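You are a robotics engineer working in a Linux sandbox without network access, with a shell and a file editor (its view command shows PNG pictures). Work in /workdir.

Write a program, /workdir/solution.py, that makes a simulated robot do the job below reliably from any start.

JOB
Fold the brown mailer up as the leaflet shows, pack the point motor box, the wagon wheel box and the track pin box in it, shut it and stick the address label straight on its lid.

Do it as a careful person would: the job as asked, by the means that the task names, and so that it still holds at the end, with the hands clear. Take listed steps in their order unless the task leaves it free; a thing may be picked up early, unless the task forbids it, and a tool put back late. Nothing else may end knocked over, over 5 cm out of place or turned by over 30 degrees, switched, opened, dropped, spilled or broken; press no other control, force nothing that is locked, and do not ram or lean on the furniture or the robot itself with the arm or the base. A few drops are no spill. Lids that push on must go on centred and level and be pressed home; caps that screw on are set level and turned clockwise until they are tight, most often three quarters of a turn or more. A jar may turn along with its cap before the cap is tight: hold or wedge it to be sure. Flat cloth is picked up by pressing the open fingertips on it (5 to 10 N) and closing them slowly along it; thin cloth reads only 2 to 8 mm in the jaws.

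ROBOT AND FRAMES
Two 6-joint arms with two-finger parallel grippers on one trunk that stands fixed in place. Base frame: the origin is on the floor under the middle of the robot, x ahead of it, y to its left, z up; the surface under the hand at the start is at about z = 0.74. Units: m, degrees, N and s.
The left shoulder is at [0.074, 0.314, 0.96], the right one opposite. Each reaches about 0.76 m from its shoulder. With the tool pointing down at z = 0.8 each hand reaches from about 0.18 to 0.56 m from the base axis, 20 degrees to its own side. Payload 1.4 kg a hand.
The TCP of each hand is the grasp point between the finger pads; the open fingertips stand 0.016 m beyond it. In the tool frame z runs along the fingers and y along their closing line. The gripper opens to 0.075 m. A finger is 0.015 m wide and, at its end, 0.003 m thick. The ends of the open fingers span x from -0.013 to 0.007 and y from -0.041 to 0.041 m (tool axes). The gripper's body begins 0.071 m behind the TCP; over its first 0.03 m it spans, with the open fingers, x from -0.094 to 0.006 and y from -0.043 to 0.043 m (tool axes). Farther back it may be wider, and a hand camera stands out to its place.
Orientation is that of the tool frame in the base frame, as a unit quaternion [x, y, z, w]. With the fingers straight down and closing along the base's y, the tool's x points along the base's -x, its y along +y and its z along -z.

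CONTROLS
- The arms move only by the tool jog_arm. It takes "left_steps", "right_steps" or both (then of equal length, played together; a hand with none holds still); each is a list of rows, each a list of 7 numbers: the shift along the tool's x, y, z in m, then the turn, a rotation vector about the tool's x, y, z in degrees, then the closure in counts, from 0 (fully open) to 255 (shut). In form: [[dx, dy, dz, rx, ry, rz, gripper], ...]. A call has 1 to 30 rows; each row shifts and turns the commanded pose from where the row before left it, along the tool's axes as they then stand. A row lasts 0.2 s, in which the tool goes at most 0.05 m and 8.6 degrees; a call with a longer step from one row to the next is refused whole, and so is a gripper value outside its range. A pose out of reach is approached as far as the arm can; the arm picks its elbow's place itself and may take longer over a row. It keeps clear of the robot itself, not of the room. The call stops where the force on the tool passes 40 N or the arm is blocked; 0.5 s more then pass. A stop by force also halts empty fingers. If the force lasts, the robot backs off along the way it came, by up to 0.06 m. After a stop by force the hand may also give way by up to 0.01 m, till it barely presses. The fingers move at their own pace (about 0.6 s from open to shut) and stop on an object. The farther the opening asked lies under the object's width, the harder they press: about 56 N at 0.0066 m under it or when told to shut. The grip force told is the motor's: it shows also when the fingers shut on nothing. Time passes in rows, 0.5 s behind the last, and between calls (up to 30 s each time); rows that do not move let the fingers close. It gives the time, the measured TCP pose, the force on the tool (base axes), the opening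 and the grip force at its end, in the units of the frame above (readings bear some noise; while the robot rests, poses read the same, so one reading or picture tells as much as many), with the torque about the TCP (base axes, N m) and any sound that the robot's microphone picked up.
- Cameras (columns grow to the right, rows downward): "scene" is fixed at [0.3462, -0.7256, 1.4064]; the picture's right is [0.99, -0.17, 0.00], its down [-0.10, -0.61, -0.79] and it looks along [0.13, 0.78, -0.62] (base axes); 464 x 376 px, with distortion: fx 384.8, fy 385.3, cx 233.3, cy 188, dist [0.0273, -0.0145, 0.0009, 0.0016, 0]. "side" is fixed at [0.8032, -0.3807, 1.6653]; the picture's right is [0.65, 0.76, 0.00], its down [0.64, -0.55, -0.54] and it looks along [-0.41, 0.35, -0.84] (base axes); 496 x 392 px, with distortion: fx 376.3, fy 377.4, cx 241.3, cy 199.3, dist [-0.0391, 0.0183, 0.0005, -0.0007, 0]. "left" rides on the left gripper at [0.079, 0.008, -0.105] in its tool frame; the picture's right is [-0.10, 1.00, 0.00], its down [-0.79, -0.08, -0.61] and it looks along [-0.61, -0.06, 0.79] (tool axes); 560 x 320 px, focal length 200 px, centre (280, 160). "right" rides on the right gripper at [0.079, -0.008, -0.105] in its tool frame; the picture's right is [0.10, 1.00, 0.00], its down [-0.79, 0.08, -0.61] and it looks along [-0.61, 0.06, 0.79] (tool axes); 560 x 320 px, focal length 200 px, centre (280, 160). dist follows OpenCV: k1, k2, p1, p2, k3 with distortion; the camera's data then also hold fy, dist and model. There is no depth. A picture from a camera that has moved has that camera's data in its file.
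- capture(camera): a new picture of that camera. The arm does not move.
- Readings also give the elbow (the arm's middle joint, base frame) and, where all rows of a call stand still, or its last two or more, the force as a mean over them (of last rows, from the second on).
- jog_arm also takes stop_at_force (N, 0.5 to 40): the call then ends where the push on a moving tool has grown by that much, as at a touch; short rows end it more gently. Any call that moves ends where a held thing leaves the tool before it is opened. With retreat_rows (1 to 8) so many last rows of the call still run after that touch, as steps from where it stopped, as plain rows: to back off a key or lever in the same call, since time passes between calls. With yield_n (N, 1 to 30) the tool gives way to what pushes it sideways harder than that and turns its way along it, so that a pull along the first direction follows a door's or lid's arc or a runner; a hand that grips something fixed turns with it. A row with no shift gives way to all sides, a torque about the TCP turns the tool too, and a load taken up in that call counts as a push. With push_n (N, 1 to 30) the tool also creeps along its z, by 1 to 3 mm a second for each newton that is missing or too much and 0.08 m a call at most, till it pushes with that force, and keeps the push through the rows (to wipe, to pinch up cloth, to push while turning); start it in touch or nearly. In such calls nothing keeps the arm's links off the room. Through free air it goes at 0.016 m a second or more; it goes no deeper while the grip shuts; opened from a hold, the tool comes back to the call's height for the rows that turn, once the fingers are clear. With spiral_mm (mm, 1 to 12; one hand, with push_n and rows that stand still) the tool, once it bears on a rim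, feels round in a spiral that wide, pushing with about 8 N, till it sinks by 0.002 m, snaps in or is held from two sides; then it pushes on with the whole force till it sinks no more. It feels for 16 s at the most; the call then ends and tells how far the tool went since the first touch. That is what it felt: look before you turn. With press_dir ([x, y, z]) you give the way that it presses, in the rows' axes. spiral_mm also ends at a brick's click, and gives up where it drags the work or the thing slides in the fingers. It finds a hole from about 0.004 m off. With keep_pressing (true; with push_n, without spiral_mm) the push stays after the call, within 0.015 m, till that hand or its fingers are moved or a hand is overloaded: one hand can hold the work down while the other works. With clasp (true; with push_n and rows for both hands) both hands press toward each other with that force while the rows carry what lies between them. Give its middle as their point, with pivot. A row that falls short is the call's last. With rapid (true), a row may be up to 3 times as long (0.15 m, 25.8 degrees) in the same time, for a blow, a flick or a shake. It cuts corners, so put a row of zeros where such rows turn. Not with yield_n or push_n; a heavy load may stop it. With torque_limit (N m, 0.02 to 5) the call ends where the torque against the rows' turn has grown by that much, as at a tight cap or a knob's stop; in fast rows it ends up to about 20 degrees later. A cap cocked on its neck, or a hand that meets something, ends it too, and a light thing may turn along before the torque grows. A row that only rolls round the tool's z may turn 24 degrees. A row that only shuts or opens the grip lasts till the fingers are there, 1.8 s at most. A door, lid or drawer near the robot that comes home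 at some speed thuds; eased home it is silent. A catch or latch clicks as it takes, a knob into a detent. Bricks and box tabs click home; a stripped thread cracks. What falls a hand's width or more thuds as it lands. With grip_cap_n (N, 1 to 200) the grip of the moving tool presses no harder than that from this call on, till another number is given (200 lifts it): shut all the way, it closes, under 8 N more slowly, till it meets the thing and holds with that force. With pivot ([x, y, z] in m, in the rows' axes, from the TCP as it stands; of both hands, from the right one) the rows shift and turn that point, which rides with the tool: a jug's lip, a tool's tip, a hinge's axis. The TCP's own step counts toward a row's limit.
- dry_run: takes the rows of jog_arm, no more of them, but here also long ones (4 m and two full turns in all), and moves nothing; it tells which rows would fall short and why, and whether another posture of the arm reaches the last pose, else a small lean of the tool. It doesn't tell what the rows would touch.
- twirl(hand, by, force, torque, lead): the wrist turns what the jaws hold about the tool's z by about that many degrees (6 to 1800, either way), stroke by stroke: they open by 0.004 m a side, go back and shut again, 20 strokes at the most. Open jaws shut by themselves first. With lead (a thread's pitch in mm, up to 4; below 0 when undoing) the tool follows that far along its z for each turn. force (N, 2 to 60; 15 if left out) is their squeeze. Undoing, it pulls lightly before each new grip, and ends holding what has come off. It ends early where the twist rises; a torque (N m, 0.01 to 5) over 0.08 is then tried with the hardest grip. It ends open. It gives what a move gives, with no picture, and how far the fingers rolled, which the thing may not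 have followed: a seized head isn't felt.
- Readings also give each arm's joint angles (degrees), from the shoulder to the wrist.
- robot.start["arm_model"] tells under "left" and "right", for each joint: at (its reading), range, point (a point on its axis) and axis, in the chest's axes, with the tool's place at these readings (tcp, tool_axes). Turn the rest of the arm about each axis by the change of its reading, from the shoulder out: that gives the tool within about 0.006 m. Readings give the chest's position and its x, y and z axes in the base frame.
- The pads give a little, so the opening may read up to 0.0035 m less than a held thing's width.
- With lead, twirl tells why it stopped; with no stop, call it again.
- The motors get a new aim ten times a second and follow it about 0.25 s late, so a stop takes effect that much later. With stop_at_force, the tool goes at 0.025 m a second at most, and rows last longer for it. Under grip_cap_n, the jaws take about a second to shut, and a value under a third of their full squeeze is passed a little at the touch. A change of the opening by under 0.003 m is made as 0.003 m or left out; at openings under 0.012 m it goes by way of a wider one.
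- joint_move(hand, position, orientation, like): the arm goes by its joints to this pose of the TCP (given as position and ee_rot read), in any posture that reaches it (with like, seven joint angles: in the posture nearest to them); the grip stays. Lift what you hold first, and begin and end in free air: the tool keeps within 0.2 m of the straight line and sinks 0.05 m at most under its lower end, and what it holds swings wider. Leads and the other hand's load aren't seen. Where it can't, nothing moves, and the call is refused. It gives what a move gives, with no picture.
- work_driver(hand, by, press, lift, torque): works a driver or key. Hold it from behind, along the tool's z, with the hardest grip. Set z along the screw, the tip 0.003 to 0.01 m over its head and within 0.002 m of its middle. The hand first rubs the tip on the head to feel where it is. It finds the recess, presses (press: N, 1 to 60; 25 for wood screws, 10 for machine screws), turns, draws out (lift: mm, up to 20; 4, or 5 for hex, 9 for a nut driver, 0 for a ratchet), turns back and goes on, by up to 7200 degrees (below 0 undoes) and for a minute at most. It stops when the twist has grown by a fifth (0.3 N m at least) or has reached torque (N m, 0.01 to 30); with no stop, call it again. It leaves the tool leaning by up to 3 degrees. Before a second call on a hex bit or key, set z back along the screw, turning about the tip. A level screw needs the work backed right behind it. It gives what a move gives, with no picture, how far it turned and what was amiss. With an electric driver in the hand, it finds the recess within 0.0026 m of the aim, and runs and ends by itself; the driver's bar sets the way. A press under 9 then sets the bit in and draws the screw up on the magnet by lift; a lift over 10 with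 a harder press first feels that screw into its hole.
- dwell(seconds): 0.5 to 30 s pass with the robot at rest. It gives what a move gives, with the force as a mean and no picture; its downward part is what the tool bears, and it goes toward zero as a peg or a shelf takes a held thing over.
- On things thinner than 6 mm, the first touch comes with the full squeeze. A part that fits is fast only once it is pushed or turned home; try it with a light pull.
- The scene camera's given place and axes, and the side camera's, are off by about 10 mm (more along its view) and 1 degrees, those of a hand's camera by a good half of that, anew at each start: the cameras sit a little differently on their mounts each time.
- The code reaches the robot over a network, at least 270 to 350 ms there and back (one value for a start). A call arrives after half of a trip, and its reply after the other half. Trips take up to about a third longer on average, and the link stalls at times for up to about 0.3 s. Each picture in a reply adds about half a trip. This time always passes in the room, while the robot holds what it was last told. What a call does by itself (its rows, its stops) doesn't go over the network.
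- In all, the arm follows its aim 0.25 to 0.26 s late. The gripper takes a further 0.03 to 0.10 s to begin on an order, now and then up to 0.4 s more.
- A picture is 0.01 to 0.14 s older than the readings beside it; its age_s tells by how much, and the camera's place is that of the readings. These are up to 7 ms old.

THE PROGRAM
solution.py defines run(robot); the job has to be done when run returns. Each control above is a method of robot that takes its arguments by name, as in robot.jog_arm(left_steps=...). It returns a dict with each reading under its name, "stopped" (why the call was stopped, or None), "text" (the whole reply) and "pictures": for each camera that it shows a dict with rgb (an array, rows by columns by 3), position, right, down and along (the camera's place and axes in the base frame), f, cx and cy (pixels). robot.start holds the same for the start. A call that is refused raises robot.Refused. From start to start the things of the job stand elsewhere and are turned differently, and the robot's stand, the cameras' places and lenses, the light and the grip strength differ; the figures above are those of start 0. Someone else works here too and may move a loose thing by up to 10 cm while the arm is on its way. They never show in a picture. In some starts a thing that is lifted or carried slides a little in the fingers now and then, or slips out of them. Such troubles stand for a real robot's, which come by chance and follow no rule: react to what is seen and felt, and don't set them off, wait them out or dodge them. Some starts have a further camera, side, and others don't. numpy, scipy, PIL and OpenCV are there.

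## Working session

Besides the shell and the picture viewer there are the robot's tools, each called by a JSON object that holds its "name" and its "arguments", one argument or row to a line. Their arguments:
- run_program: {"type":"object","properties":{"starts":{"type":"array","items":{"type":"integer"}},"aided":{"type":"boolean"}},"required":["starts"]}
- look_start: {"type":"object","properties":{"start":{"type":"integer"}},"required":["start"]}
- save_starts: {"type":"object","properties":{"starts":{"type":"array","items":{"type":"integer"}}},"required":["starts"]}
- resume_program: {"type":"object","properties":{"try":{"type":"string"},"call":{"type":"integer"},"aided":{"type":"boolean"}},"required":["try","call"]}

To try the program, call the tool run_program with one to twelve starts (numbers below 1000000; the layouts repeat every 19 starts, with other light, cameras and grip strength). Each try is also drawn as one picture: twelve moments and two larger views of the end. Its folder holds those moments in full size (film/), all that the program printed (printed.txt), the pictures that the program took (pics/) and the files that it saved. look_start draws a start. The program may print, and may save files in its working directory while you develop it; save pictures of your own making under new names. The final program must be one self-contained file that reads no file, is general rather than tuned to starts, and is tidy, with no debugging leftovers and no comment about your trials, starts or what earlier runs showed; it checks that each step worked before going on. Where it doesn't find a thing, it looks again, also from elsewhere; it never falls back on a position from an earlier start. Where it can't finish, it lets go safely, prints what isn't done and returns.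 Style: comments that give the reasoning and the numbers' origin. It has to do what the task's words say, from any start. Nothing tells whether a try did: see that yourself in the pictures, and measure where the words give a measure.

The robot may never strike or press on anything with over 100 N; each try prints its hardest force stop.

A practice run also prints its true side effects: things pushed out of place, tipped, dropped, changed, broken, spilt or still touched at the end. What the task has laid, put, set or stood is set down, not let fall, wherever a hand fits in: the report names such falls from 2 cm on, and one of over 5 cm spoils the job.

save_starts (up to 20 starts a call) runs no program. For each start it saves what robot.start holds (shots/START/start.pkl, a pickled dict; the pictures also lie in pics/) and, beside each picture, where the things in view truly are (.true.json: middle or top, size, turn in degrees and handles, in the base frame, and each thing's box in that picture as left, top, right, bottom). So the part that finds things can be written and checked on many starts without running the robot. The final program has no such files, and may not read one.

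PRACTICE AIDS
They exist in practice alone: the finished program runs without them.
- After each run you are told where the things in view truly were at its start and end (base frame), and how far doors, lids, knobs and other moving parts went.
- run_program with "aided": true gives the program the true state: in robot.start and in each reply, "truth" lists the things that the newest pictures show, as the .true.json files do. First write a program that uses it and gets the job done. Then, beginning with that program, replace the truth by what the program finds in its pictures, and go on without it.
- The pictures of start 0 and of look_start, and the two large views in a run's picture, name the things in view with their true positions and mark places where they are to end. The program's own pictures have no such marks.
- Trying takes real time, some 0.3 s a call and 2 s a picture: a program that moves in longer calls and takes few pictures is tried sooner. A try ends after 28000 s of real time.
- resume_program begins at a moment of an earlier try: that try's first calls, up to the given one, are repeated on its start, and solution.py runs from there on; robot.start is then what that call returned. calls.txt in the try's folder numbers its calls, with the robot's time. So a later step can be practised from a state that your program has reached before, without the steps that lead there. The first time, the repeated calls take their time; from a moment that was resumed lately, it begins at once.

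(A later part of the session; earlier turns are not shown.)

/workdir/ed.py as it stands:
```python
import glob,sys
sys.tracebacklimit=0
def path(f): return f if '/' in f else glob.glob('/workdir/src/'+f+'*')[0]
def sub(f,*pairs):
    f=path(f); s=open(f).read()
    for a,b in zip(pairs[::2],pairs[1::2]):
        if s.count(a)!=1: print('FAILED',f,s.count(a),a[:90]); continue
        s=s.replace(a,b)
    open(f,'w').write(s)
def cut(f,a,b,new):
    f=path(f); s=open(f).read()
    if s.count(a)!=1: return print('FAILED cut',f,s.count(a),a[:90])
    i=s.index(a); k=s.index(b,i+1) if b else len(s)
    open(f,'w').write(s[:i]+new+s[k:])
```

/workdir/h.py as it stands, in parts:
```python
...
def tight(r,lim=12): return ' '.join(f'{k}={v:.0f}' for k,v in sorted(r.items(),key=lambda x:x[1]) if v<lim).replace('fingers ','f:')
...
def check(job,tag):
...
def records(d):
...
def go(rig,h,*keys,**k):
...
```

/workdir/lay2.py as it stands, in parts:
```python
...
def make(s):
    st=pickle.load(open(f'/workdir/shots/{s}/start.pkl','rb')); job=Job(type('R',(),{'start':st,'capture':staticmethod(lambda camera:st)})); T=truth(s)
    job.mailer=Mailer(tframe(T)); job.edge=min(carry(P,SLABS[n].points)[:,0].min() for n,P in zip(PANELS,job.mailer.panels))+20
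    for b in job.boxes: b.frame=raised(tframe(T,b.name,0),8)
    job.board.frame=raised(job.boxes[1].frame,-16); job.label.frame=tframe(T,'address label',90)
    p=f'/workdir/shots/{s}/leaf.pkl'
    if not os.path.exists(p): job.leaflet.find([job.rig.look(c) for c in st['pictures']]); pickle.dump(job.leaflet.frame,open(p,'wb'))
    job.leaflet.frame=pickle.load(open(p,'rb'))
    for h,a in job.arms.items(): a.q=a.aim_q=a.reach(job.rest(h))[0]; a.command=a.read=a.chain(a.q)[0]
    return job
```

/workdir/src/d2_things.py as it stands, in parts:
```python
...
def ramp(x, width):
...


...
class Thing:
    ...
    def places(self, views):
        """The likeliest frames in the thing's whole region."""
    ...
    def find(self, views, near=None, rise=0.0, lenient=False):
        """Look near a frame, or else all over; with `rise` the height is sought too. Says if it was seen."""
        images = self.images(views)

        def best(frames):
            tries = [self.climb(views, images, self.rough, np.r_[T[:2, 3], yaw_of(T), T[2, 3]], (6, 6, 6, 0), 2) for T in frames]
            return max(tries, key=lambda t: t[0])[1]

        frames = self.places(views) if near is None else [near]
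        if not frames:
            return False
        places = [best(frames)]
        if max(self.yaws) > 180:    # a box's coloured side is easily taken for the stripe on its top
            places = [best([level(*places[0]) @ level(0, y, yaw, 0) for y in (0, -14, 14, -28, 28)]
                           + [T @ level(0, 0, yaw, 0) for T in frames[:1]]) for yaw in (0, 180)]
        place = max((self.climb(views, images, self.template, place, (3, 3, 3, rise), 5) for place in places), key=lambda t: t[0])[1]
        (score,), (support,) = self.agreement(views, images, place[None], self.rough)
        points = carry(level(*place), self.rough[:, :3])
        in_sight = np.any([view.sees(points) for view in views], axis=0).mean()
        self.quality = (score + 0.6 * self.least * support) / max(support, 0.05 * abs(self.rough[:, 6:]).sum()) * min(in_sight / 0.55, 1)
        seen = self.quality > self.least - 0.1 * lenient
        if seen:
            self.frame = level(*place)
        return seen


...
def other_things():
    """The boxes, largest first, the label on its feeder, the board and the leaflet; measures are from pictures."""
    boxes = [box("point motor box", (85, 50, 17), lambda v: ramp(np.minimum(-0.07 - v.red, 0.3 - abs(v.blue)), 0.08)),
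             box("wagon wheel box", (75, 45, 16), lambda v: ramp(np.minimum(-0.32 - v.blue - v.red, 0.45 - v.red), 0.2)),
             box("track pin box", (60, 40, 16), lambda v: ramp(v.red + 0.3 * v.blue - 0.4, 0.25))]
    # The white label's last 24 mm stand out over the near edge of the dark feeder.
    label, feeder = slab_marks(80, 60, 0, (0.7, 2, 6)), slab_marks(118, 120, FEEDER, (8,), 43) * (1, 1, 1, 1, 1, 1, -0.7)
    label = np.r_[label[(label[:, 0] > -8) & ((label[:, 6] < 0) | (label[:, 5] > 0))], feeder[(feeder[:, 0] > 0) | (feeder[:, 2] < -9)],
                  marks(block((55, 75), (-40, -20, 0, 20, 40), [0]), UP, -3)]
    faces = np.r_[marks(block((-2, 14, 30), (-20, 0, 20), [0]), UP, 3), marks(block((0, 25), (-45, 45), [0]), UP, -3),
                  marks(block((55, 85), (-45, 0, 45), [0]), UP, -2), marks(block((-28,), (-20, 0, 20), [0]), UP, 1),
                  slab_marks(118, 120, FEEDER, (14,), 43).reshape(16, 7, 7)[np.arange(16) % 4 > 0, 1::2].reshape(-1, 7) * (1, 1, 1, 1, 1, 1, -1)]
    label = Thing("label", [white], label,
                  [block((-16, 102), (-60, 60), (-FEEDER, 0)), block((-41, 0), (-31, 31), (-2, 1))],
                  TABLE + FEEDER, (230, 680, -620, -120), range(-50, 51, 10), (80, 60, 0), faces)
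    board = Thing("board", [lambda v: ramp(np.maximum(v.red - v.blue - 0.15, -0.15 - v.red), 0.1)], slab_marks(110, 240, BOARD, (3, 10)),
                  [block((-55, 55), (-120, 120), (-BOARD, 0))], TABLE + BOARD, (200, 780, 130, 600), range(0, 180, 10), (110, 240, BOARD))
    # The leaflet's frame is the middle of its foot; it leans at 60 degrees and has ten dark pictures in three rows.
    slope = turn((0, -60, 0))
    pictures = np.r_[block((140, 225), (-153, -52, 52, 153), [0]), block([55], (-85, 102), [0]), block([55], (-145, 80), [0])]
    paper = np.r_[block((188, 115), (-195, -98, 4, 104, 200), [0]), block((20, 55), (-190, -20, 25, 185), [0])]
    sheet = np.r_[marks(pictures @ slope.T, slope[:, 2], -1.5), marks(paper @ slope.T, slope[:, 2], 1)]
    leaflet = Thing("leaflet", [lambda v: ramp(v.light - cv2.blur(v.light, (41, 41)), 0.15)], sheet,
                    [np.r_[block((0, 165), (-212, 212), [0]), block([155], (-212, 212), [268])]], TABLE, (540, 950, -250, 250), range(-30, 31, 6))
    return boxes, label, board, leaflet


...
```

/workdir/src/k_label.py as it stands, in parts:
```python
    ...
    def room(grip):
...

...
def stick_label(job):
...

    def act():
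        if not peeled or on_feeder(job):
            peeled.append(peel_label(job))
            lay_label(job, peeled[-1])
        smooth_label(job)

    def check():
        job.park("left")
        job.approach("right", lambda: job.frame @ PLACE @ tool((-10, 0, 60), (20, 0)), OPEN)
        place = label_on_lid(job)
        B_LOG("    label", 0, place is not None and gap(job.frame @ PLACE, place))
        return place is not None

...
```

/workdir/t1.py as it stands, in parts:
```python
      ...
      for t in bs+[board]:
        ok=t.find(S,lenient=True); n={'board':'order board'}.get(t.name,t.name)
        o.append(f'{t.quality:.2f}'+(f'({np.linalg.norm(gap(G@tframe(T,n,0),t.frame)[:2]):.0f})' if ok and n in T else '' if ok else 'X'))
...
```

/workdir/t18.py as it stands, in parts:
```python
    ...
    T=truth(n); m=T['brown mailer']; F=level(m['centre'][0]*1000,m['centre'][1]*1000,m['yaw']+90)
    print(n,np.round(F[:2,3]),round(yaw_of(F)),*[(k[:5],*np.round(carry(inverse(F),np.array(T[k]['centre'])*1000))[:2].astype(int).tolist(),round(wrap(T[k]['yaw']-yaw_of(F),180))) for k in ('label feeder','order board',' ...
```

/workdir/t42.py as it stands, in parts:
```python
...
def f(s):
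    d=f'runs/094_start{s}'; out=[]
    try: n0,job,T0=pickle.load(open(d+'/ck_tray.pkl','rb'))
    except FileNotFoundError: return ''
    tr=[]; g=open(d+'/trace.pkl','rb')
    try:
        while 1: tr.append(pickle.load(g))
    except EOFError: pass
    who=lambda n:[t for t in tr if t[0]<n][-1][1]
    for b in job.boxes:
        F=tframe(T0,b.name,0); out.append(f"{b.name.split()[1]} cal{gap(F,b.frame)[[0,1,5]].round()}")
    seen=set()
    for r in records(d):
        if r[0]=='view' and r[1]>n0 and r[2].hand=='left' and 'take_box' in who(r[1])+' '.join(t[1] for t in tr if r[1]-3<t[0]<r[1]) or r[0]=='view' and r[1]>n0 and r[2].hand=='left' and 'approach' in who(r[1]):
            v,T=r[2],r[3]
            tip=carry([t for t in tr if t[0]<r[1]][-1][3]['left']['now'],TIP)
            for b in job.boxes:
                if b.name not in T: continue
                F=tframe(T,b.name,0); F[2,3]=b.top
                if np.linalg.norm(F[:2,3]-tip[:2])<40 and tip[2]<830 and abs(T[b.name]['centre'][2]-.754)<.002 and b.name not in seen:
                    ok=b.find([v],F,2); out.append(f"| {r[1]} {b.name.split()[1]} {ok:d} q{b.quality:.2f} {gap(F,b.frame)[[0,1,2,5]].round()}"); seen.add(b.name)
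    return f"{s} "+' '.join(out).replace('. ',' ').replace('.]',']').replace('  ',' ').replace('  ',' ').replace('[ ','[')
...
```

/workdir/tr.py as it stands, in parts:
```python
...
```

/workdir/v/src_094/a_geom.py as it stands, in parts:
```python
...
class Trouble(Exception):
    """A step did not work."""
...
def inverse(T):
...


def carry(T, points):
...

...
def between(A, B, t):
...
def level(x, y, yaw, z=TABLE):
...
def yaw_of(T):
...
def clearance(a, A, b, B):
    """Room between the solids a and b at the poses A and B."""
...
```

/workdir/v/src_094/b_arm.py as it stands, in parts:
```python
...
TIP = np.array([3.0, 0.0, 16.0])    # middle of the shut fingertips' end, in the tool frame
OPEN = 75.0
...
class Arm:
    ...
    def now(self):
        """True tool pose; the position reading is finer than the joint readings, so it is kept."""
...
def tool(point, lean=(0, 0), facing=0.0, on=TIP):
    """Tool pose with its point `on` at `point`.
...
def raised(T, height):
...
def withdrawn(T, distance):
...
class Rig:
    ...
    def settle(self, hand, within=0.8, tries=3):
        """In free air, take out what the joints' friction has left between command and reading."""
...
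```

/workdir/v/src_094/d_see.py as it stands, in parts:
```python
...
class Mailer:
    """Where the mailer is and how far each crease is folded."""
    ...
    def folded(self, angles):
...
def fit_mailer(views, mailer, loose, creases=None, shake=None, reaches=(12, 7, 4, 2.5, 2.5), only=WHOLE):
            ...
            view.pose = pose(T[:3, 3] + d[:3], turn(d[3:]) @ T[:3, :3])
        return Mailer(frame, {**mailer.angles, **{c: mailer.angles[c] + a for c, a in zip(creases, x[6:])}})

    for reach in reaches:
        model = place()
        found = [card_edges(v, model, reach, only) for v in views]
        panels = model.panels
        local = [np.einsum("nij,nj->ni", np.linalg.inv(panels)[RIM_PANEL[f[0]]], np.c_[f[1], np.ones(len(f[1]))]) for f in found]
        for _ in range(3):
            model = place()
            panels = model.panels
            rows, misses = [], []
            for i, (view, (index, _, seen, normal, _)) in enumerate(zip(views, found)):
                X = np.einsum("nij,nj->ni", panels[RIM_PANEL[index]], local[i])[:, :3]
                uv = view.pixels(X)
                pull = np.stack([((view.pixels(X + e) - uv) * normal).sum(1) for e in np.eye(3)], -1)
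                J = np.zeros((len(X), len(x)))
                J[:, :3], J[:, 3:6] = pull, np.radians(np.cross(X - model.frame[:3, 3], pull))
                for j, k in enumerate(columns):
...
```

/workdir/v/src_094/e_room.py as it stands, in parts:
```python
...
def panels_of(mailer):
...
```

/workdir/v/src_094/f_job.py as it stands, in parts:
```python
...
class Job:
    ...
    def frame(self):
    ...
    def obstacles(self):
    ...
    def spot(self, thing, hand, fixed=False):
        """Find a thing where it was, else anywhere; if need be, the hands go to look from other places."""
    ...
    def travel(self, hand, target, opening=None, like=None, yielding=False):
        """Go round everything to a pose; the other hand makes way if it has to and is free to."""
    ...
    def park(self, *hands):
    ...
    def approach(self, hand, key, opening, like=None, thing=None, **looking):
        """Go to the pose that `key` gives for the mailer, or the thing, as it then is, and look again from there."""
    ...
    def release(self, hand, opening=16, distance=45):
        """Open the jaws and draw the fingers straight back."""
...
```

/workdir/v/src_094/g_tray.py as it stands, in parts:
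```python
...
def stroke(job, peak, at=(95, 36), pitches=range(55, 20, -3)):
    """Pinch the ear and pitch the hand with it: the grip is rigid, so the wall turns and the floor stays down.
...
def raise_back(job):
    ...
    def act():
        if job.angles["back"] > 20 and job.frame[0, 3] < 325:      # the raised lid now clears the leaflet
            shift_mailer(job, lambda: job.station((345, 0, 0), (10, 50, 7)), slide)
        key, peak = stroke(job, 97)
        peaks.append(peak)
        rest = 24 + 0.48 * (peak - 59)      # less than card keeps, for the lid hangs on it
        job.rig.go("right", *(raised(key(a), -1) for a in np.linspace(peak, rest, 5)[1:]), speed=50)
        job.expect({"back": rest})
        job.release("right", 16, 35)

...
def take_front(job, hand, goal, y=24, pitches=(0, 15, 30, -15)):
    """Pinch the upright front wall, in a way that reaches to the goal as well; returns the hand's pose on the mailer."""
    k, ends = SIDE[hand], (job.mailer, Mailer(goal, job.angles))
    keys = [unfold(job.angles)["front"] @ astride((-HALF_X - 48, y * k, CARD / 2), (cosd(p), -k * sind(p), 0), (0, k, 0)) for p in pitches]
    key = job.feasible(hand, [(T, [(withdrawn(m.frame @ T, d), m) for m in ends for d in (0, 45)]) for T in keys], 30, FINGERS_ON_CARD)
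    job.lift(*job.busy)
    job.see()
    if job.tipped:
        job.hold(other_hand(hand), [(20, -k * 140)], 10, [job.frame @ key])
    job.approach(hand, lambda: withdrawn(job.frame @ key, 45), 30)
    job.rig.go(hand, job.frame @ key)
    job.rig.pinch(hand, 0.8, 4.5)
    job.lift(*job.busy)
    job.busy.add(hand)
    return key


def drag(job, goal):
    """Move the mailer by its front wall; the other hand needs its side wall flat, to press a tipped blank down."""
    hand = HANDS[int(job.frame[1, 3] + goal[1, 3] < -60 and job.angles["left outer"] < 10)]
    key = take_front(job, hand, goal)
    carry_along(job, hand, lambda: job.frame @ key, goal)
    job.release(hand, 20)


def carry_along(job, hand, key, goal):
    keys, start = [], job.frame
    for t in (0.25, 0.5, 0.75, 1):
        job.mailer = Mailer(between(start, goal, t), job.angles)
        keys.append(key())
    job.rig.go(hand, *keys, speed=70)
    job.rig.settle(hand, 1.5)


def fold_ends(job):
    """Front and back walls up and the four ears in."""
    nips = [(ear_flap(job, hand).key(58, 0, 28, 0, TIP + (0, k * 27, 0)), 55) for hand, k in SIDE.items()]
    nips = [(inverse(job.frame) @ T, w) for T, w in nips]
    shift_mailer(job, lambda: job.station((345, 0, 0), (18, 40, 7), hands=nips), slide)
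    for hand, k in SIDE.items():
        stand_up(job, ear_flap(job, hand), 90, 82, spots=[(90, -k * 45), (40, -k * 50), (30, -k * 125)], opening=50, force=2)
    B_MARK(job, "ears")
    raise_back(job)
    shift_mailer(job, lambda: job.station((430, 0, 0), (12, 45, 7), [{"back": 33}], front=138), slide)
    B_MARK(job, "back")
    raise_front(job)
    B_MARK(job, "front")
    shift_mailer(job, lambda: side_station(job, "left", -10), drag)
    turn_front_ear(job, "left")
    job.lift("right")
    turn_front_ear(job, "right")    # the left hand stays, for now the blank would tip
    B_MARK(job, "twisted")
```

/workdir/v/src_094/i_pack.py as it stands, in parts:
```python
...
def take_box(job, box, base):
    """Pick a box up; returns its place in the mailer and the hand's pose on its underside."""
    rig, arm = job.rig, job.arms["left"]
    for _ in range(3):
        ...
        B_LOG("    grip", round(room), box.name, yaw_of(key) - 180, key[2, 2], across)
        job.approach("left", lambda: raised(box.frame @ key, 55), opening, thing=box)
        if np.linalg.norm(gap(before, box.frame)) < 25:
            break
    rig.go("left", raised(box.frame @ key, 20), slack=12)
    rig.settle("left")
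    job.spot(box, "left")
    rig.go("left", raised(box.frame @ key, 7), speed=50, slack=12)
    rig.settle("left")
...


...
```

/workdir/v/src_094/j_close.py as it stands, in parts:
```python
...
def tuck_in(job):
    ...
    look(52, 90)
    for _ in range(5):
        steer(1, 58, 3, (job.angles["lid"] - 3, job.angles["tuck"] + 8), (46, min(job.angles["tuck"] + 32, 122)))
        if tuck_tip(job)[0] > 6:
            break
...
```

```bash
cd /workdir && cat > t45.py <<'E'
from h import *
R=pickle.load(open('v/t44.pkl','rb'))
for r in R:
    e=r[6]; good=np.hypot(*e[:2])<14 and abs(e[3])<14
    if not good and r[5]>.52 or good and r[0]=='near' and r[5]<.6: print(*r[:5],round(r[5],2),e.round().astype(int))
E
python3 t45.py | sed 's/  */ /g; s/\[ /[/g'
```

```text
inside local 44 791 motor 0.98 [-14 -2 8 0]
inside local 44 848 wheel 0.57 [-33 -3 8 -3]
far local 46 648 wheel 0.56 [10 5 -5 177]
far global 46 648 wheel 0.52 [2 -4 0 177]
far local 46 665 pin 0.68 [-14 1 -1 -2]
far global 46 708 wheel 0.58 [-84 -645 0 108]
far local 47 765 motor 0.54 [10 0 -7 179]
near local 49 569 wheel 0.59 [-4 -1 -1 0]
near global 49 569 wheel 0.59 [-3 0 0 1]
near global 49 605 wheel 0.7 [-4 26 0 1]
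near global 50 567 motor 0.67 [2 -31 0 2]
near local 50 614 wheel 0.54 [1 -3 -2 -1]
near global 50 614 wheel 0.71 [-12 96 0 -87]
far local 50 618 pin 0.69 [-17 -4 12 -1]
inside local 50 631 motor 0.77 [-15 -4 11 0]
inside local 50 634 motor 0.76 [-16 -4 13 -1]
far local 50 656 pin 0.69 [-18 -3 12 -1]
held local 50 697 pin 0.66 [4 0 -1 16]
far local 51 654 wheel 0.64 [-31 -100 40 -83]
far local 51 654 pin 0.64 [-63 -104 38 -84]
far global 52 542 motor 0.54 [33 29 0 50]
near global 52 555 motor 0.59 [-30 1 0 1]
held local 52 574 motor 0.68 [1 12 -2 14]
far global 52 579 wheel 0.59 [-19 -525 0 105]
inside local 52 612 motor 0.61 [-14 0 12 0]
near global 53 575 motor 0.62 [24 -40 0 -93]
near local 53 575 wheel 0.61 [-32 -49 0 -109]
near global 53 575 wheel 0.61 [-99 -33 0 -108]
far global 54 770 wheel 0.61 [15 -355 0 10]
near local 55 752 motor 0.42 [-7 -7 -3 2]
near local 55 752 wheel 0.57 [0 0 -2 -1]
near global 55 752 wheel 0.6 [-3 4 0 2]
far global 55 764 wheel 0.57 [-193 -483 0 -26]
near local 55 794 motor 0.39 [-7 -7 0 -3]
near local 55 794 pin 0.59 [12 -58 2 -155]
near global 56 631 motor 0.54 [10 -56 0 8]
inside local 56 683 motor 0.77 [-14 1 10 1]
inside local 56 688 motor 0.76 [-15 2 14 -1]
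```

```bash
cd /workdir && cat > e1.py <<'E'
from ed import *
sub('d2_things','''            places = [best([level(*places[0]) @ level(0, y, yaw, 0) for y in (0, -14, 14, -28, 28)]
                           + [T @ level(0, 0, yaw, 0) for T in frames[:1]]) for yaw in (0, 180)]''',
'''            places = [best(level(*places[0]) @ level(x, y, yaw, 0) for x, y in ((0, 0), (0, 14), (0, -14), (0, 28), (0, -28), (28, 0), (-28, 0)))
                      for yaw in (0, 180)]''',
"ramp(np.minimum(-0.32 - v.blue - v.red, 0.45 - v.red), 0.2)","ramp(np.minimum.reduce([-0.32 - v.blue - v.red, 0.45 - v.red, v.light + 1]), 0.2)")
sub('i_pack','''    for _ in range(3):
        before, rated = box.frame, []
''','''    for _ in range(5):
        before, rated = box.frame, []
''','''        job.approach("left", lambda: raised(box.frame @ key, 55), opening, thing=box)
        if np.linalg.norm(gap(before, box.frame)) < 25:
            break
    rig.go("left", raised(box.frame @ key, 20), slack=12)
    rig.settle("left")
    job.spot(box, "left")
''','''        job.travel("left", raised(box.frame @ key, 55), opening)
        job.spot(box, "left")
        if np.linalg.norm(gap(before, box.frame)) < 18:
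            break
    rig.go("left", raised(box.frame @ key, 20), slack=12)
    rig.settle("left")
    job.spot(box, "left")
    if np.linalg.norm(gap(arm.now(), raised(box.frame @ key, 20))) > 18:
        raise Trouble("it does not stay where it was seen")
''','''    def act():
        job.spot(box, "left", fixed=True)
''','''    def inside():
        return (abs(carry(inverse(job.frame), box.frame[:3, 3]) - (0, 0, 40)) < (40, 70, 45)).all()

    def act():
        if box.frame is None:
            job.spot(box, "left")
''','''    def check():
        job.approach("left", lambda: job.frame @ tool((-20, 45, 150), (10, -10), -75), OPEN)
        job.spot(box, "left")
        return (abs(carry(inverse(job.frame), box.frame[:3, 3]) - (0, 0, 40)) < (40, 70, 45)).all()
''','''    def check():
        if box.frame is None or inside():
            job.approach("left", lambda: job.frame @ tool((-20, 45, 150), (10, -10), -75), OPEN)
            job.spot(box, "left")
        return inside()
''')
E
python3 e1.py; cat > t48.py <<'E'
from h import *
d='runs/'+sys.argv[1].replace('_','_start'); last={}
tr=[]; g=open(d+'/trace.pkl','rb')
try:
    while 1: tr.append(pickle.load(g))
except EOFError: pass
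for r in records(d):
    if r[0]=='view':
        for n,t in r[3].items():
            if n in ('order board','label feeder','mailer leaflet','address label','point motor box','wagon wheel box','track pin box') and t['n']==r[1]:
                p=np.r_[np.array(t['centre'])*1000,t['yaw']]
                if n in last and abs(p-last[n][1]).max()>3 and (len(sys.argv)<3 or sys.argv[2] in n): print(last[n][0],r[1],n,p.round(),(p-last[n][1]).round(),[x[1].split()[-1] for x in tr if last[n][0]<x[0]<r[1]][-4:])
                if n not in last or abs(p-last[n][1]).max()>3: last[n]=[r[1],p]
                last[n][0]=r[1]
E
python3 t48.py 094_55 board; ./sl 094 200 55 | head -50
```

```text
198 744 order board [610. 264. 743. 115.] [52.  6.  0.  4.] ['carry_along:332', 'leave_wall:110', 'move_tray:118', 'approach:164']
== 094_start55
CHECK cal 43 71s cpu8 [443 -125] -15
[88] check 1v 0.97/166 e[-0 -4 1] 
[106] check 1v 0.93/164 e[-0 -3 1] 
[122] nip 4v 0.93/601 e[0 -3 1] LBear=-1/0
[124] check 2v 0.91/248 e[0 -3 1] LBear=-1/0
[143] nip 4v 0.94/620 e[-0 -3 1] LBear=8/9
[168] fold 2v 0.92/261 moved[-0.6 -3 0.3] e[-0 -5 1] LBear=152/157
[176] check 2v 0.94/370 e[-0 -4 1] LBear=92/92
[195] nip 4v 0.95/776 e[0 -5 1] RBear=9/10
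[217] fold 1v 0.81/88 e[-1 -3 1] RBear=152/158
[225] check 2v 0.87/333 e[-0 -4 1] RBear=89/91
CHECK ears 225 378s cpu22 [353 -12] -2
[239] check 2v 0.90/360 e[-1 -3 1] back=24/24
[241] approach 1v 0.75/107 e[-2 -4 1] back=24/24
[255] check 2v 0.84/298 moved[4.4 3.8 -0.8] e[-2 -4 1] back=37/38
[257] approach 1v 0.67/98 e[-2 -5 1] back=37/38
[271] check 2v 0.83/292 moved[-0 3.8 -0.9] e[-1 -5 1] back=39/39
[321] check 1v 0.89/194 e[2 -3 0] 
[323] approach 1v 0.64/109 e[0 -3 1] 
[367] check 1v 0.86/158 e[1 -3 0] 
CHECK back 367 586s cpu30 [445 -53] 13
[384] nip 3v 0.85/572 e[-0 -3 0] front=8/4
[387] approach 1v 0.79/143 e[-1 -3 -0] Lwing=0/-10
 bear 0 4 [-3.4 -0.7 4.7] 762.2
[412] check 2v 0.83/305 moved[7.5 1.7 3.8] e[0 -1 1] front=10/11 Lwing=0/-10
[415] approach 1v 0.84/143 e[1 -1 1] Lwing=0/-10
 bear 0 4 [-3.5 -1.5 8.7] 761.4
 bear 0 4 [-0.5 0.5 3.5] 761.8
[442] check 2v 0.83/313 moved[5.2 -1 2 ] e[2 -2 1] front=45/46
[445] approach 1v 0.74/112 e[2 -2 1] Lwing=0/-10
[451] approach 1v 0.60/82 e[1 -1 1] Lwing=0/-10
[462] fold 2v 0.84/332 moved[0.4 -2.5 0.3] e[0 -4 1] front=150/143 LFear=0/-12 Lwing=0/-10 RFear=0/-12
[472] check 4v 0.79/671 e[0 -2 1] front=86/87 LFear=-15/-15 Lwing=0/-10 RFear=-1/-15
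[475] approach 1v 0.78/121 e[1 -3 1] Lwing=0/-10
 touch left 5.1 [-1 2 26]
[480] approach 1v 0.62/111 e[-0 -5 0] Lwing=0/-10 RFear=-1/-15
[489] fold 2v 0.82/310 e[1 -3 1] front=154/149 LFear=-15/-28 Lwing=0/-10 RFear=-1/-28
[499] check 4v 0.79/686 e[1 -2 1] front=92/93 LFear=-36/-36 Lwing=0/-10 RFear=-2/-36
CHECK front 499 830s cpu50 [458 -56] 19
[500] take_front 1v 0.82/221 e[2 -3 1] Lwing=0/-10 RFear=-2/-36
[503] approach 1v 0.67/110 e[-0 -2 1] RFear=-2/-36
[512] check 1v 0.76/287 moved[10.9 -4 -0.8] e[-1 -3 0] RFear=-2/-36
[513] take_front 1v 0.74/278 e[0 -3 0] RFear=-2/-36
[516] approach 1v 0.68/97 e[-1 -3 1] RFear=-2/-36
[526] check 1v 0.72/251 moved[8.7 -1.8 -1.3] e[-0 -3 -0] RFear=-2/-36
[527] take_front 1v 0.71/250 e[1 -3 -0] RFear=-2/-36
[529] approach 1v 0.77/114 e[-0 -3 0] RFear=-2/-36
[541] check 1v 0.71/246 e[1 -4 0] RFear=-2/-36
[544] approach 1v 0.73/224 e[0 -3 1] RFear=-2/-36
```

```bash
cd /workdir && python3 t48.py 094_55 motor | head -5; python3 tr.py 094_55 272 367 w | grep -E 'drive' | cut -c1-100 | awk 'NR%2==0' | head -20; python3 - <<'E'
import sys; sys.path.insert(0,'/workdir')
from h import *
for t in ('ears','back'):
    n,job,T=pickle.load(open(f'runs/094_start55/ck_{t}.pkl','rb')); print(t,job.board.frame[:3,3],yaw_of(job.board.frame),job.leaflet.frame[:3,3],job.label.frame[:3,3],job.edge)
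E
```

```text
241 254 point motor box [528. 229. 754. 114.] [44.  1.  0.  3.] ['raise_back:237', 'insist:273', 'release:235', 'raise_back:242']
257 270 point motor box [537. 230. 754. 114.] [9. 1. 0. 0.] ['raise_back:237', 'insist:273', 'release:235', 'raise_back:242']
ears [557.4 258.9 746. ] 112.0 [ 828.1 -143.2  740. ] [ 530.2 -426.2  815. ] 309.75677785048003
back [557.4 258.9 746. ] 112.0 [ 828.1 -143.2  740. ] [ 530.2 -426.2  815. ] 309.75677785048003
```

```bash
cd /workdir && python3 tr.py 094_55 226 272 w | cut -c1-120 | grep -v settle; cat pv.py | head -5; python3 - <<'E'
import sys; sys.path.insert(0,'/workdir')
from h import *
print([(r[1],r[2].name) for r in records('runs/094_start55') if r[0]=='view' and 220<r[1]<275])
E
```

```text
226 travel:129 approach:164 r[450 -105 807] F[0 0 1] w22 g0 lead[-3 -1 -5 -1 1 0]  
228 approach:170 stroke:219 r[448 -104 804] F[-1 -1 0] w22 g0 lead[-2 -1 -2 0 0 0]  
231 stroke:221 raise_back:237 r[443 -105 772] F[-4 0 0] w22 g0 lead[-1 1 -3 0 0 0]  
233 grasp:383 pinch:387 r[442 -104 768] F[0 0 1] w2 g52 lead[-2 0 -2 0 0 0]  
234 stroke:225 raise_back:237 r[397 -102 786] F[-2 -1 5] w2 g52 lead[-2 0 -3 0 0 0]  
235 raise_back:240 insist:273 r[428 -104 782] F[-1 0 1] w2 g52 lead[-4 0 -3 0 1 0]  
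236 grasp:383 release:235 r[426 -105 781] F[-1 -1 1] w16 g0 lead[-2 1 -2 0 1 0]  
237 release:236 raise_back:242 r[414 -104 811] F[0 0 -1] w16 g0 lead[-1 1 1 0 0 0]  
240 travel:129 approach:164 r[428 -105 813] F[3 0 -1] w22 g0 lead[1 1 1 0 0 0]  
242 approach:170 stroke:219 r[429 -104 813] F[2 0 -1] w22 g0 lead[0 1 1 0 0 0]  
245 stroke:221 raise_back:237 r[423 -103 782] F[-3 -1 0] w22 g0 lead[-1 1 -2 0 0 0]  
249 grasp:383 pinch:387 r[424 -103 782] F[0 -1 1] w2 g52 lead[-1 -1 -2 0 0 0]  
250 stroke:225 raise_back:237 r[375 -102 774] F[2 0 2] w2 g52 lead[0 0 -2 0 0 0]  
251 raise_back:240 insist:273 r[416 -101 786] F[-1 0 1] w2 g52 lead[-4 -2 -3 0 1 1]  
252 grasp:383 release:235 r[415 -102 786] F[0 0 2] w16 g0 lead[-3 -1 -3 0 0 0]  
253 release:236 raise_back:242 r[411 -103 817] F[2 1 0] w16 g0 lead[-1 0 1 0 0 0]  
256 travel:129 approach:164 r[422 -100 822] F[-2 0 -1] w22 g0 lead[-2 1 -3 0 0 0]  
258 approach:170 stroke:219 r[420 -101 821] F[2 1 0] w22 g0 lead[-2 1 -1 0 0 0]  
261 stroke:221 raise_back:237 r[417 -101 787] F[-1 -2 1] w22 g0 lead[-3 2 -2 0 0 0]  
265 grasp:383 pinch:387 r[416 -100 785] F[0 -1 0] w2 g53 lead[-1 0 0 0 0 0]  
266 stroke:225 raise_back:237 r[375 -100 773] F[0 -1 5] w2 g52 lead[-1 3 -3 1 0 0]  
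267 raise_back:240 insist:273 r[413 -98 787] F[-2 0 0] w2 g52 lead[-2 -1 -3 0 1 0]  
268 grasp:383 release:235 r[414 -99 787] F[0 0 0] w16 g0 lead[-3 -1 -2 0 1 0]  
269 release:236 raise_back:242 r[412 -100 820] F[1 1 -1] w16 g0 lead[-1 1 0 0 0 0]  
272 travel:129 approach:164 l[365 127 755] F[1 1 -1] w0 g40 lead[1 -2 1 0 -1 0]  
"""pv RUN_DIR:n1c,n2c+... [cols] [zoom]: first picture of that camera at or after each call"""
import sys
from h import *
View.__setstate__=lambda v,d:v.__dict__.update(d)
ims=[]
[(224, 'right'), (225, 'scene'), (227, 'right'), (238, 'right'), (239, 'scene'), (241, 'right'), (254, 'right'), (255, 'scene'), (257, 'right'), (270, 'right'), (271, 'scene'), (273, 'left')]
```

```bash
cd /workdir && python3 pv.py 094_55:239s,255s,241r,254r 2 1.3
```

```text
(no output)
```

View /workdir/v/a.png

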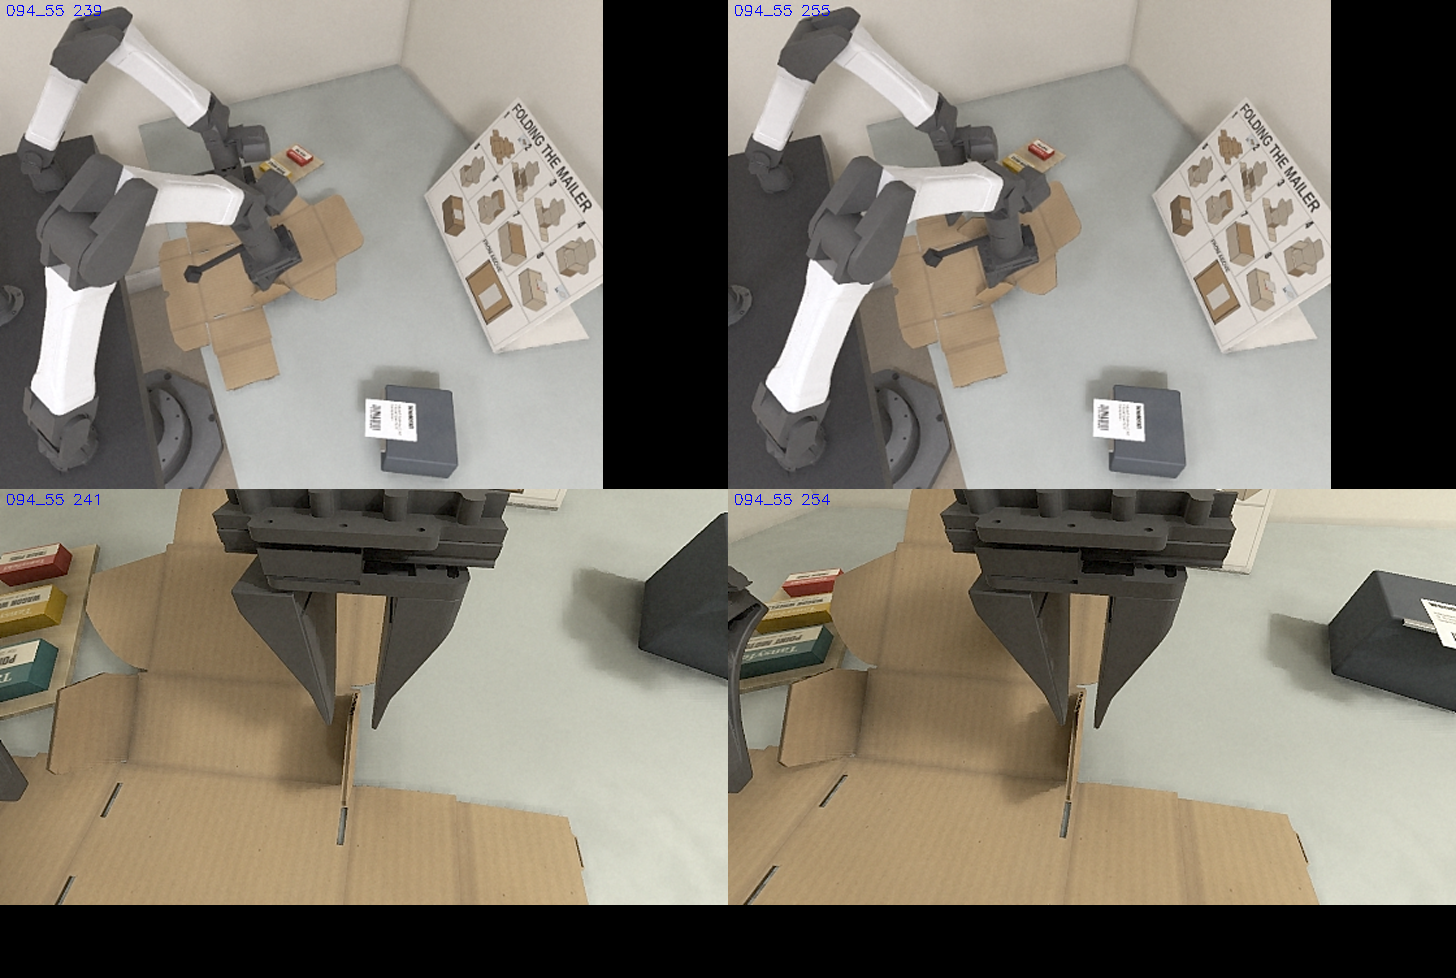

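```bash
cd /workdir && cat > t49.py <<'E'
from h import *
n,job,T=pickle.load(open('runs/094_start55/ck_ears.pkl','rb'))
a=job.arms['left']; print(carry(a.now(),TIP).round(),a.q.round())
for back in (0,24,40,60,75,92):
    m=job.mailer.folded({'back':back}); job.mailer=m
    S,F=job.obstacles()['board']
    print(back,tight(job.room('left',a.q,0),15),'| board',tight({n:clearance(s,t,S,F) for n,(s,t) in panels_of(m).items()},30))
E
python3 t49.py; python3 tr.py 094_55 218 272 w | grep '(l' | head; for s in 44 46 47 49 50 51 52 53 54 56; do grep -o 'Lwing=0/-[0-9]*' runs/094_start$s/log.txt | head -1; done | xargs; python3 - <<'E'
import sys; sys.path.insert(0,'/workdir')
from h import *
for r in records('runs/094_start55'):
    if r[0]=='view' and 220<r[1]<275: T=r[3]; print(r[1],[(k,T[k].get('now'),np.round(T[k]['centre'],3).tolist(),T[k]['n']) for k in ('left lid wing','left inner wall')])
E
```

```text
[385. 119. 767.] [ 21.  36. 106.  29.  78.  20.]
0  | board left inner=19
24  | board left inner=19
40  | board left inner=19
60 left wing=2 f:left wing=4 | board left inner=19
75 left wing=-15 f:left wing=-8 | board left inner=19
92 left wing=-16 f:left wing=-8 | board left inner=19
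218 fold:160 stand_up:182 (l F[0 2 19]) r[439 -43 753] F[2 2 1] w50 g0 lead[-1 0 0 0 0 0]  
219 fold:160 stand_up:182 (l F[1 2 21]) r[437 -45 756] F[1 0 1] w50 g0 lead[-1 -1 0 0 0 0]  
220 fold:160 stand_up:182 (l F[1 2 20]) r[437 -45 757] F[1 1 0] w50 g0 lead[0 0 0 0 0 0]  
221 fold:161 stand_up:182 (l F[1 2 21]) r[435 -94 787] F[0 0 -1] w50 g0 lead[0 0 0 1 0 0]  
222 fold:163 stand_up:182 (l F[1 1 21]) r[434 -98 826] F[0 0 0] w50 g0 lead[1 -1 2 1 0 0]  
Lwing=0/-9 Lwing=0/-5
224 [('left lid wing', 0.3, [0.542, 0.091, 0.742], 198), ('left inner wall', 0.2, [0.363, 0.2, 0.742], 224)]
225 [('left lid wing', 0.3, [0.542, 0.091, 0.742], 198), ('left inner wall', 0.2, [0.363, 0.2, 0.742], 225)]
227 [('left lid wing', 0.3, [0.542, 0.091, 0.742], 198), ('left inner wall', 0.2, [0.363, 0.2, 0.742], 227)]
238 [('left lid wing', 0.3, [0.542, 0.091, 0.742], 198), ('left inner wall', 0.2, [0.365, 0.203, 0.742], 238)]
239 [('left lid wing', 0.3, [0.542, 0.091, 0.742], 198), ('left inner wall', 0.2, [0.365, 0.203, 0.742], 239)]
241 [('left lid wing', 0.3, [0.542, 0.091, 0.742], 198), ('left inner wall', 0.2, [0.365, 0.203, 0.742], 241)]
254 [('left lid wing', 0.3, [0.542, 0.091, 0.742], 198), ('left inner wall', 0.1, [0.372, 0.207, 0.742], 254)]
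255 [('left lid wing', 0.3, [0.542, 0.091, 0.742], 198), ('left inner wall', 0.1, [0.372, 0.207, 0.742], 255)]
257 [('left lid wing', 0.3, [0.542, 0.091, 0.742], 198), ('left inner wall', 0.1, [0.372, 0.207, 0.742], 257)]
270 [('left lid wing', 0.3, [0.542, 0.091, 0.742], 198), ('left inner wall', 0.1, [0.376, 0.21, 0.743], 270)]
271 [('left lid wing', 0.3, [0.542, 0.091, 0.742], 198), ('left inner wall', 0.1, [0.376, 0.21, 0.743], 271)]
273 [('left lid wing', 0.3, [0.542, 0.091, 0.742], 198), ('left inner wall', 0.1, [0.376, 0.21, 0.743], 273)]
```

```bash
cd /workdir && cat > e1.py <<'E'
from ed import *
sub('g_tray','''        key, peak = stroke(job, 97)
''','''        job.park("left")        # the lid's wing swings up through where that hand has been holding
        key, peak = stroke(job, 97)
''')
E
python3 e1.py; for s in 48 47 54; do awk '/^CHECK front/{p=1} /^CHECK twisted/{p=0} p' runs/094_start$s/log.txt | grep -Ev '^ *[~^]|^  File|^    [a-z_.]+(\(| =|$)|^    (raise|return|yield|for|if|try)|^Traceback' | sed 's/\. / /g; s/\.\]/]/g; s/  */ /g; s/\[ /[/g' | cut -c1-130 | head -16; done; python3 tr.py 094_48 401 425 w | cut -c1-120
```

```text
CHECK front 401 681s cpu40 [441 2] -3
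[402] take_front 1v 0.73/139 e[3 1 -0] LFear=-4/-25
[405] approach 1v 0.84/139 e[3 1 0] LFear=-4/-25
[419] check 4v 0.40/438 moved[-26.8 2 2.1] e[-8 1 1] TILT22 front=90/84 back=31/36 LFear=-4/-25
[423] take_front 4v 0.47/505 e[-6 2 1] TILT22 front=90/84 back=28/36 LFear=-4/-25
[429] approach 4v 0.64/780 moved[-53.5 20.5 -5.7] e[-10 1 0] TILT35 front=90/77
[434] approach 4v 0.59/713 e[-10 1 0] TILT35 front=90/77
[442] approach 3v 0.65/479 e[-0 -0 0] front=90/77 LFear=-4/-25
 !! moving the mailer: the left hand has shut to 0 mm, not on what it should hold
[455] check 1v 0.70/169 moved[8.8 -1.1 -3.2] e[1 -0 0] LFear=-4/-25
[456] take_front 1v 0.70/169 e[2 -1 -0] LFear=-4/-25
[459] approach 2v 0.61/270 e[1 -1 0] front=90/72 back=39/34 LFear=-4/-25
 !! moving the mailer: the left hand has shut to 0 mm, not on what it should hold
[468] check 1v 0.72/172 e[3 -0 -1] LFear=-4/-25
[469] take_front 1v 0.69/167 e[3 -1 -1] LFear=-4/-25
[472] approach 2v 0.61/267 e[2 -1 -1] front=90/72 back=39/34 LFear=-4/-25
CHECK front 530 856s cpu49 [437 -73] 5
[531] take_front 1v 0.90/192 e[3 -2 0] 
[546] check LOST {'front': 83}
 !! moving the mailer: the mailer is not to be seen in the shape expected
[553] check 4v 0.78/1204 moved[-47.9 -0.5 -5.2] e[-10 -2 1] TILT36 front=90/79
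[554] take_front 1v 0.79/383 e[-11 -2 1] TILT36 front=90/79
[556] approach 1v 0.84/179 e[-11 -2 1] TILT36 front=90/79 back=41/36
[566] approach 2v 0.70/334 e[2 -4 1] front=90/79 back=41/36
[575] check 1v 0.80/266 e[3 -2 1] back=41/36
[578] approach 1v 0.89/288 moved[-0.5 -2.7 -0.4] e[3 -5 1] back=41/36
[583] approach 1v 0.78/116 e[4 -5 1] LFear=-22/-21
[598] check 4v 0.84/968 e[1 -4 0] front=88/89 LFear=88/89
[607] approach 1v 0.82/119 e[2 -3 0] RFear=-21/-21
[620] check 3v 0.82/722 e[2 -3 1] front=88/88 RFear=91/89
CHECK front 506 834s cpu51 [440 3] -3
[507] take_front 1v 0.77/258 e[3 -4 -1] 
[522] check LOST {'front': 84}
 !! moving the mailer: the mailer is not to be seen in the shape expected
[529] check 4v 0.84/1190 moved[-53.8 0.4 4.8] e[-9 -4 -0] TILT35 
[530] take_front 1v 0.86/361 e[-9 -4 -0] TILT35 
[532] approach 1v 0.87/191 e[-11 -3 -0] TILT35 front=90/82 back=41/36
[540] approach 2v 0.73/352 e[1 -3 -0] front=90/82 back=41/35
[552] check 1v 0.81/310 e[3 -4 -0] back=41/36
[555] approach 1v 0.86/291 e[2 -3 -0] back=41/36
[562] approach 1v 0.78/108 e[2 -2 -0] LFear=-26/-25
[577] check 4v 0.83/1040 e[2 -3 0] front=89/90 LFear=88/89
[588] approach 1v 0.84/125 e[3 -1 0] RFear=-24/-25
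[599] check 2v 0.81/558 moved[0.8 -2.9 0.1] e[2 -3 -1] front=89/90 RFear=88/89
403 travel:129 travel:125 r[439 -401 949] F[2 0 1] w0 g44 lead[1 1 1 0 0 0]  
404 travel:129 approach:164 l[385 28 837] F[-1 2 0] w30 g0 lead[2 2 -2 1 -1 0]  
406 approach:170 take_front:310 l[385 28 836] F[-2 2 0] w30 g0 lead[2 1 -1 0 -1 0]  
407 settle:380 approach:171 l[387 29 835] F[-1 0 0] w30 g0 lead[2 2 -2 1 -1 0]  
408 settle:380 approach:171 l[387 30 832] F[2 -1 1] w30 g0 lead[2 1 0 1 -1 0]  
409 settle:380 approach:171 l[387 29 833] F[0 0 -1] w30 g0 lead[2 1 2 1 -1 0]  
410 take_front:311 drag:321 l[387 29 792] F[-1 0 1] w30 g0 lead[3 2 -2 1 -1 0]  
411 grasp:383 pinch:387 l[387 30 792] F[0 0 1] w2 g57 lead[3 1 -2 0 -1 0]  
412 carry_along:331 drag:322 l[315 12 792] F[2 -1 3] w2 g57 lead[-4 3 -3 0 1 0]  
413 settle:380 carry_along:332 l[312 14 791] F[3 -3 6] w2 g57 lead[-8 4 -5 0 2 0]  
414 grasp:383 release:235 l[305 15 789] F[0 -1 2] w20 g0 lead[-1 3 -2 1 0 0]  
415 release:236 drag:323 l[304 16 832] F[1 -1 -1] w20 g0 lead[1 1 -1 0 0 0]  
424 travel:129 travel:125 l[321 370 948] F[0 0 -1] w20 g0 lead[-1 0 2 0 -1 0]  
425 travel:129 approach:164 r[365 -145 792] F[0 1 -1] w0 g43 lead[0 -1 -1 0 0 0]  
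```

```bash
cd /workdir && cat > e1.py <<'E'
from ed import *
cut('g_tray','def carry_along(','\n\ndef fold_ends','''def carry_along(job, hand, key, goal):
    """Take the mailer by a wall to the goal, 3 mm off the table: dragged under the arm's weight, the wall would bend."""
    keys, start = [], job.frame
    for t in (0, 0.25, 0.5, 0.75, 1):
        job.mailer = Mailer(between(start, goal, t), job.angles)
        keys.append(raised(key(), 3))
    job.rig.go(hand, *keys, speed=70)
    job.rig.settle(hand, 1.5)
    job.rig.go(hand, key(), speed=25)
''')
sub('g_tray',"for d in (0, 45)]) for T in keys], 30, FINGERS_ON_CARD)","for d in (0, 45)]) for T in keys], 48, FINGERS_ON_CARD)",
"""withdrawn(job.frame @ key, 45), 30)
    job.rig.go(hand, job.frame @ key)""","""withdrawn(job.frame @ key, 45), 48)     # wide, for the wall may lean by 20 degrees
    job.rig.go(hand, job.frame @ key)""","    job.release(hand, 20)\n","    job.release(hand, 36)\n")
E
python3 e1.py; cat > lg <<'E'
#!/bin/bash
# lg RUN_START fromtag totag [n]
awk -v a="^CHECK $2 " -v b="^CHECK $3 " '$0~a{p=1} p{print} $0~b{p=0}' runs/${1/_/_start}/log.txt | grep -Ev '^ *[~^]|^  File|^    [a-z_.]+(\(| =|$)|^    (raise|return|yield|for|if|try)|^Traceback|Ltop=90.*ZZZ' | sed -E 's/\. / /g; s/\.\]/]/g; s/  */ /g; s/\[ /[/g; s/ [LR](top|inner)=90\/[0-9]+//g' | cut -c1-${5:-140} | head -${4:-40}
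E
chmod +x lg; ./lg 094_47 tuck shut
```

```text
CHECK tuck 1018 1758s cpu99 [466 -14] -4
[1034] look 3v 0.72/300 e[3 -4 1] lid=55/56 tuck=82/82
 steer 0 54.3 [10.2 -0.7 2.6] [-24.9 17.5]
[1039] look 4v 0.73/371 moved[3.9 -0 -1.6] e[2 -4 0] lid=57/55 tuck=102/102
 steer 0 42.7 [13.2 -2.6 6.3] [-4.9 0.3]
[1044] look 4v 0.63/348 moved[8.1 1.6 -3.7] e[2 -4 1] lid=54/51 tuck=110/111
 steer 0 31.8 [11.6 -7.4 5.8] [3.9 2.5]
[1049] look 4v 0.67/347 e[2 -3 0] lid=47/42 tuck=121/121
 steer 0 29.1 [3.3 -4.2 0.8] [16.4 12 ]
[1054] look 4v 0.75/377 moved[-2.9 -0.5 -0.1] e[2 -4 0] lid=63/62 tuck=113/129
 bear 0 10 [0.2 0 3.1] 829.3
 bear 0 10 [-0.3 1.7 6 ] 828.4
 bear 0 10 [0.2 0.9 9.8] 827.7
[1074] check 4v 0.81/550 e[2 -4 0] lid=87/91 tuck=88/88
 bear 0 10 [-2.6 2.3 3.1] 828.2
 bear 0 10 [-0.4 1.9 6.3] 827.4
 bear 0 10 [0 1.5 7.3] 827.2
[1090] check 4v 0.81/550 e[2 -4 0] lid=86/91 tuck=87/88
[1092] approach 1v 0.85/203 e[3 -4 0] lid=86/91
 bear 0 10 [1 0.1 7.7] 827.8
 bear 0 10 [-1.3 2.3 8.2] 827.2
[1106] check 4v 0.81/553 e[1 -5 0] lid=86/91 tuck=88/88
 bear 0 10 [0.6 0.8 8.9] 827.5
[1119] check 4v 0.79/558 e[1 -5 0] lid=87/91 tuck=88/88
lib.Defeat: shutting the lid
```

```bash
cd /workdir && for s in 44 49 50 51 52 56; do ./lg 094_$s tuck shut | tail -3 | head -2 | xargs; done; for s in 44 49 51 56; do ./lg 094_$s shut stuck 30; done
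```

```text
bear 0 10 [0.1 1.2 8.7] 825.7 [967] check 4v 0.70/618 e[2 -2 1] lid=90/91 tuck=90/88
bear 0 10 [0.4 1 10.3] 826.2 [808] check 4v 0.79/687 e[-4 -1 2] lid=90/91 tuck=90/88
bear 0 10 [-1.9 2.4 8.6] 826.7 [827] check 4v 0.71/595 e[-6 1 1] lid=89/91 tuck=90/88
bear 0 10 [0.1 0.3 9.4] 826.8 [883] check 4v 0.82/704 e[-2 1 1] lid=90/91 tuck=90/88
bear 0 10 [0.8 2.1 8.1] 826.9 [774] check 4v 0.78/834 e[2 2 0] lid=89/91 tuck=88/88
bear 0 10 [0.6 1.1 7.1] 826.0 [854] check 4v 0.76/866 e[2 2 1] lid=89/91 tuck=87/88
CHECK shut 967 1694s cpu97 [487 -20] -3
 grip -3 (45, 24, 1)
 feeder 0 False 55.0
[1001] approach 1v 0.90/138 moved[5.4 -2.8 0.2] e[8 -4 1] 
 touch left 9.3 [-18 12 7]
 STOP 1009 stopped in row 2 (left hand): the force on the tool passed its limit at 40 N (the readings are from after the 
 LAG 1010 left [-1 0 13 2 -2 0] [0 0 1] [-18 -7 109 69 74 -86]
[1012] approach 1v 0.98/139 moved[-9.7 1.4 0.2] e[-2 -3 1] 
 label 0 [-3.2 -0.2 0 0 -0 -0.2]
CHECK stuck 1032 1804s cpu100 [486 -21] -4
CHECK shut 808 1510s cpu87 [493 -9] -3
 grip -3 (52, 0, -1)
 bear 0 4 [-0.7 0.8 3.5] 827.4
 feeder 0 True 84.4
 !! sticking the label on: the fingers have missed it
[838] approach 1v 0.89/156 e[-5 -2 2]
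 label 0 False
 grip -3 (52, 0, -1)
 STOP 860 stopped in row 1 (right hand): the force on the tool passed its limit at 40 N (the readings are from after the
 !! sticking the label on: the move was stopped: stopped in row 1 (right hand): the force on the tool passed its limit at 40 N (the readings
[865] approach 1v 0.86/184 e[-5 -1 2]
 label 0 False
 grip -3 (52, 0, -1)
 feeder 0 False 54.2
[895] approach 1v 0.74/150 e[0 -1 0]
[906] approach 1v 0.71/100 moved[-6 -3.2 -0.1] e[-3 -4 -0]
[918] approach 1v 0.87/119 e[-4 -3 -0]
[932] approach 1v 0.77/134 moved[2.8 -0.6 -0.1] e[-1 -4 -0]
 label 0 [9.6 2.4 0 0 -0 1.9]
CHECK stuck 940 1715s cpu94 [488 -11] -3
CHECK shut 883 1601s cpu87 [479 -15] -3
 grip 6 (45, 0, -1)
 bear 0 4 [-0.3 -0.2 0.3] 815.9
 bear 0 4 [0.5 0.1 1 ] 814.7
 bear 0 4 [-0.8 -0.1 0.9] 813.4
 bear 0 4 [-1.5 -0.6 0.5] 812.1
 bear 0 4 [-0.3 0.5 0.5] 811.0
 !! sticking the label on: the right hand feels nothing to bear on
 label 0 False
 grip 6 (45, 0, -1)
 STOP 935 stopped in row 3 (right hand): the held thing left the tool; the commanded pose is now the measured one
 !! sticking the label on: the move was stopped: stopped in row 3 (right hand): the held thing left the tool; the commanded pose is now the 
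 label 0 False
 grip 6 (45, 0, -1)
 feeder 0 True 61.9
 !! sticking the label on: the fingers have missed it
 label 0 False
 grip 6 (45, 0, -1)
 feeder 0 True 79.7
 !! sticking the label on: the fingers have missed it
 label 0 False
lib.Defeat: sticking the label on

CHECK shut 854 1675s cpu95 [490 -12] -8
 grip 6 (45, 0, -1)
 !! sticking the label on: it does not stay where it was seen
 label 0 False
 grip 6 (45, 0, -1)
 STOP 892 stopped in row 1 (right hand): the force on the tool passed its limit at 40 N (the readings are from after the
 !! sticking the label on: the move was stopped: stopped in row 1 (right hand): the force on the tool passed its limit at 40 N (the readings
 label 0 False
 grip 6 (45, 0, -1)
 bear 0 4 [-0.5 0.6 3.6] 827.1
 feeder 0 False 39.3
 label 0 [7.1 -2.2 0 0 -0 -0.4]
CHECK stuck 970 1844s cpu102 [490 -13] -9
```

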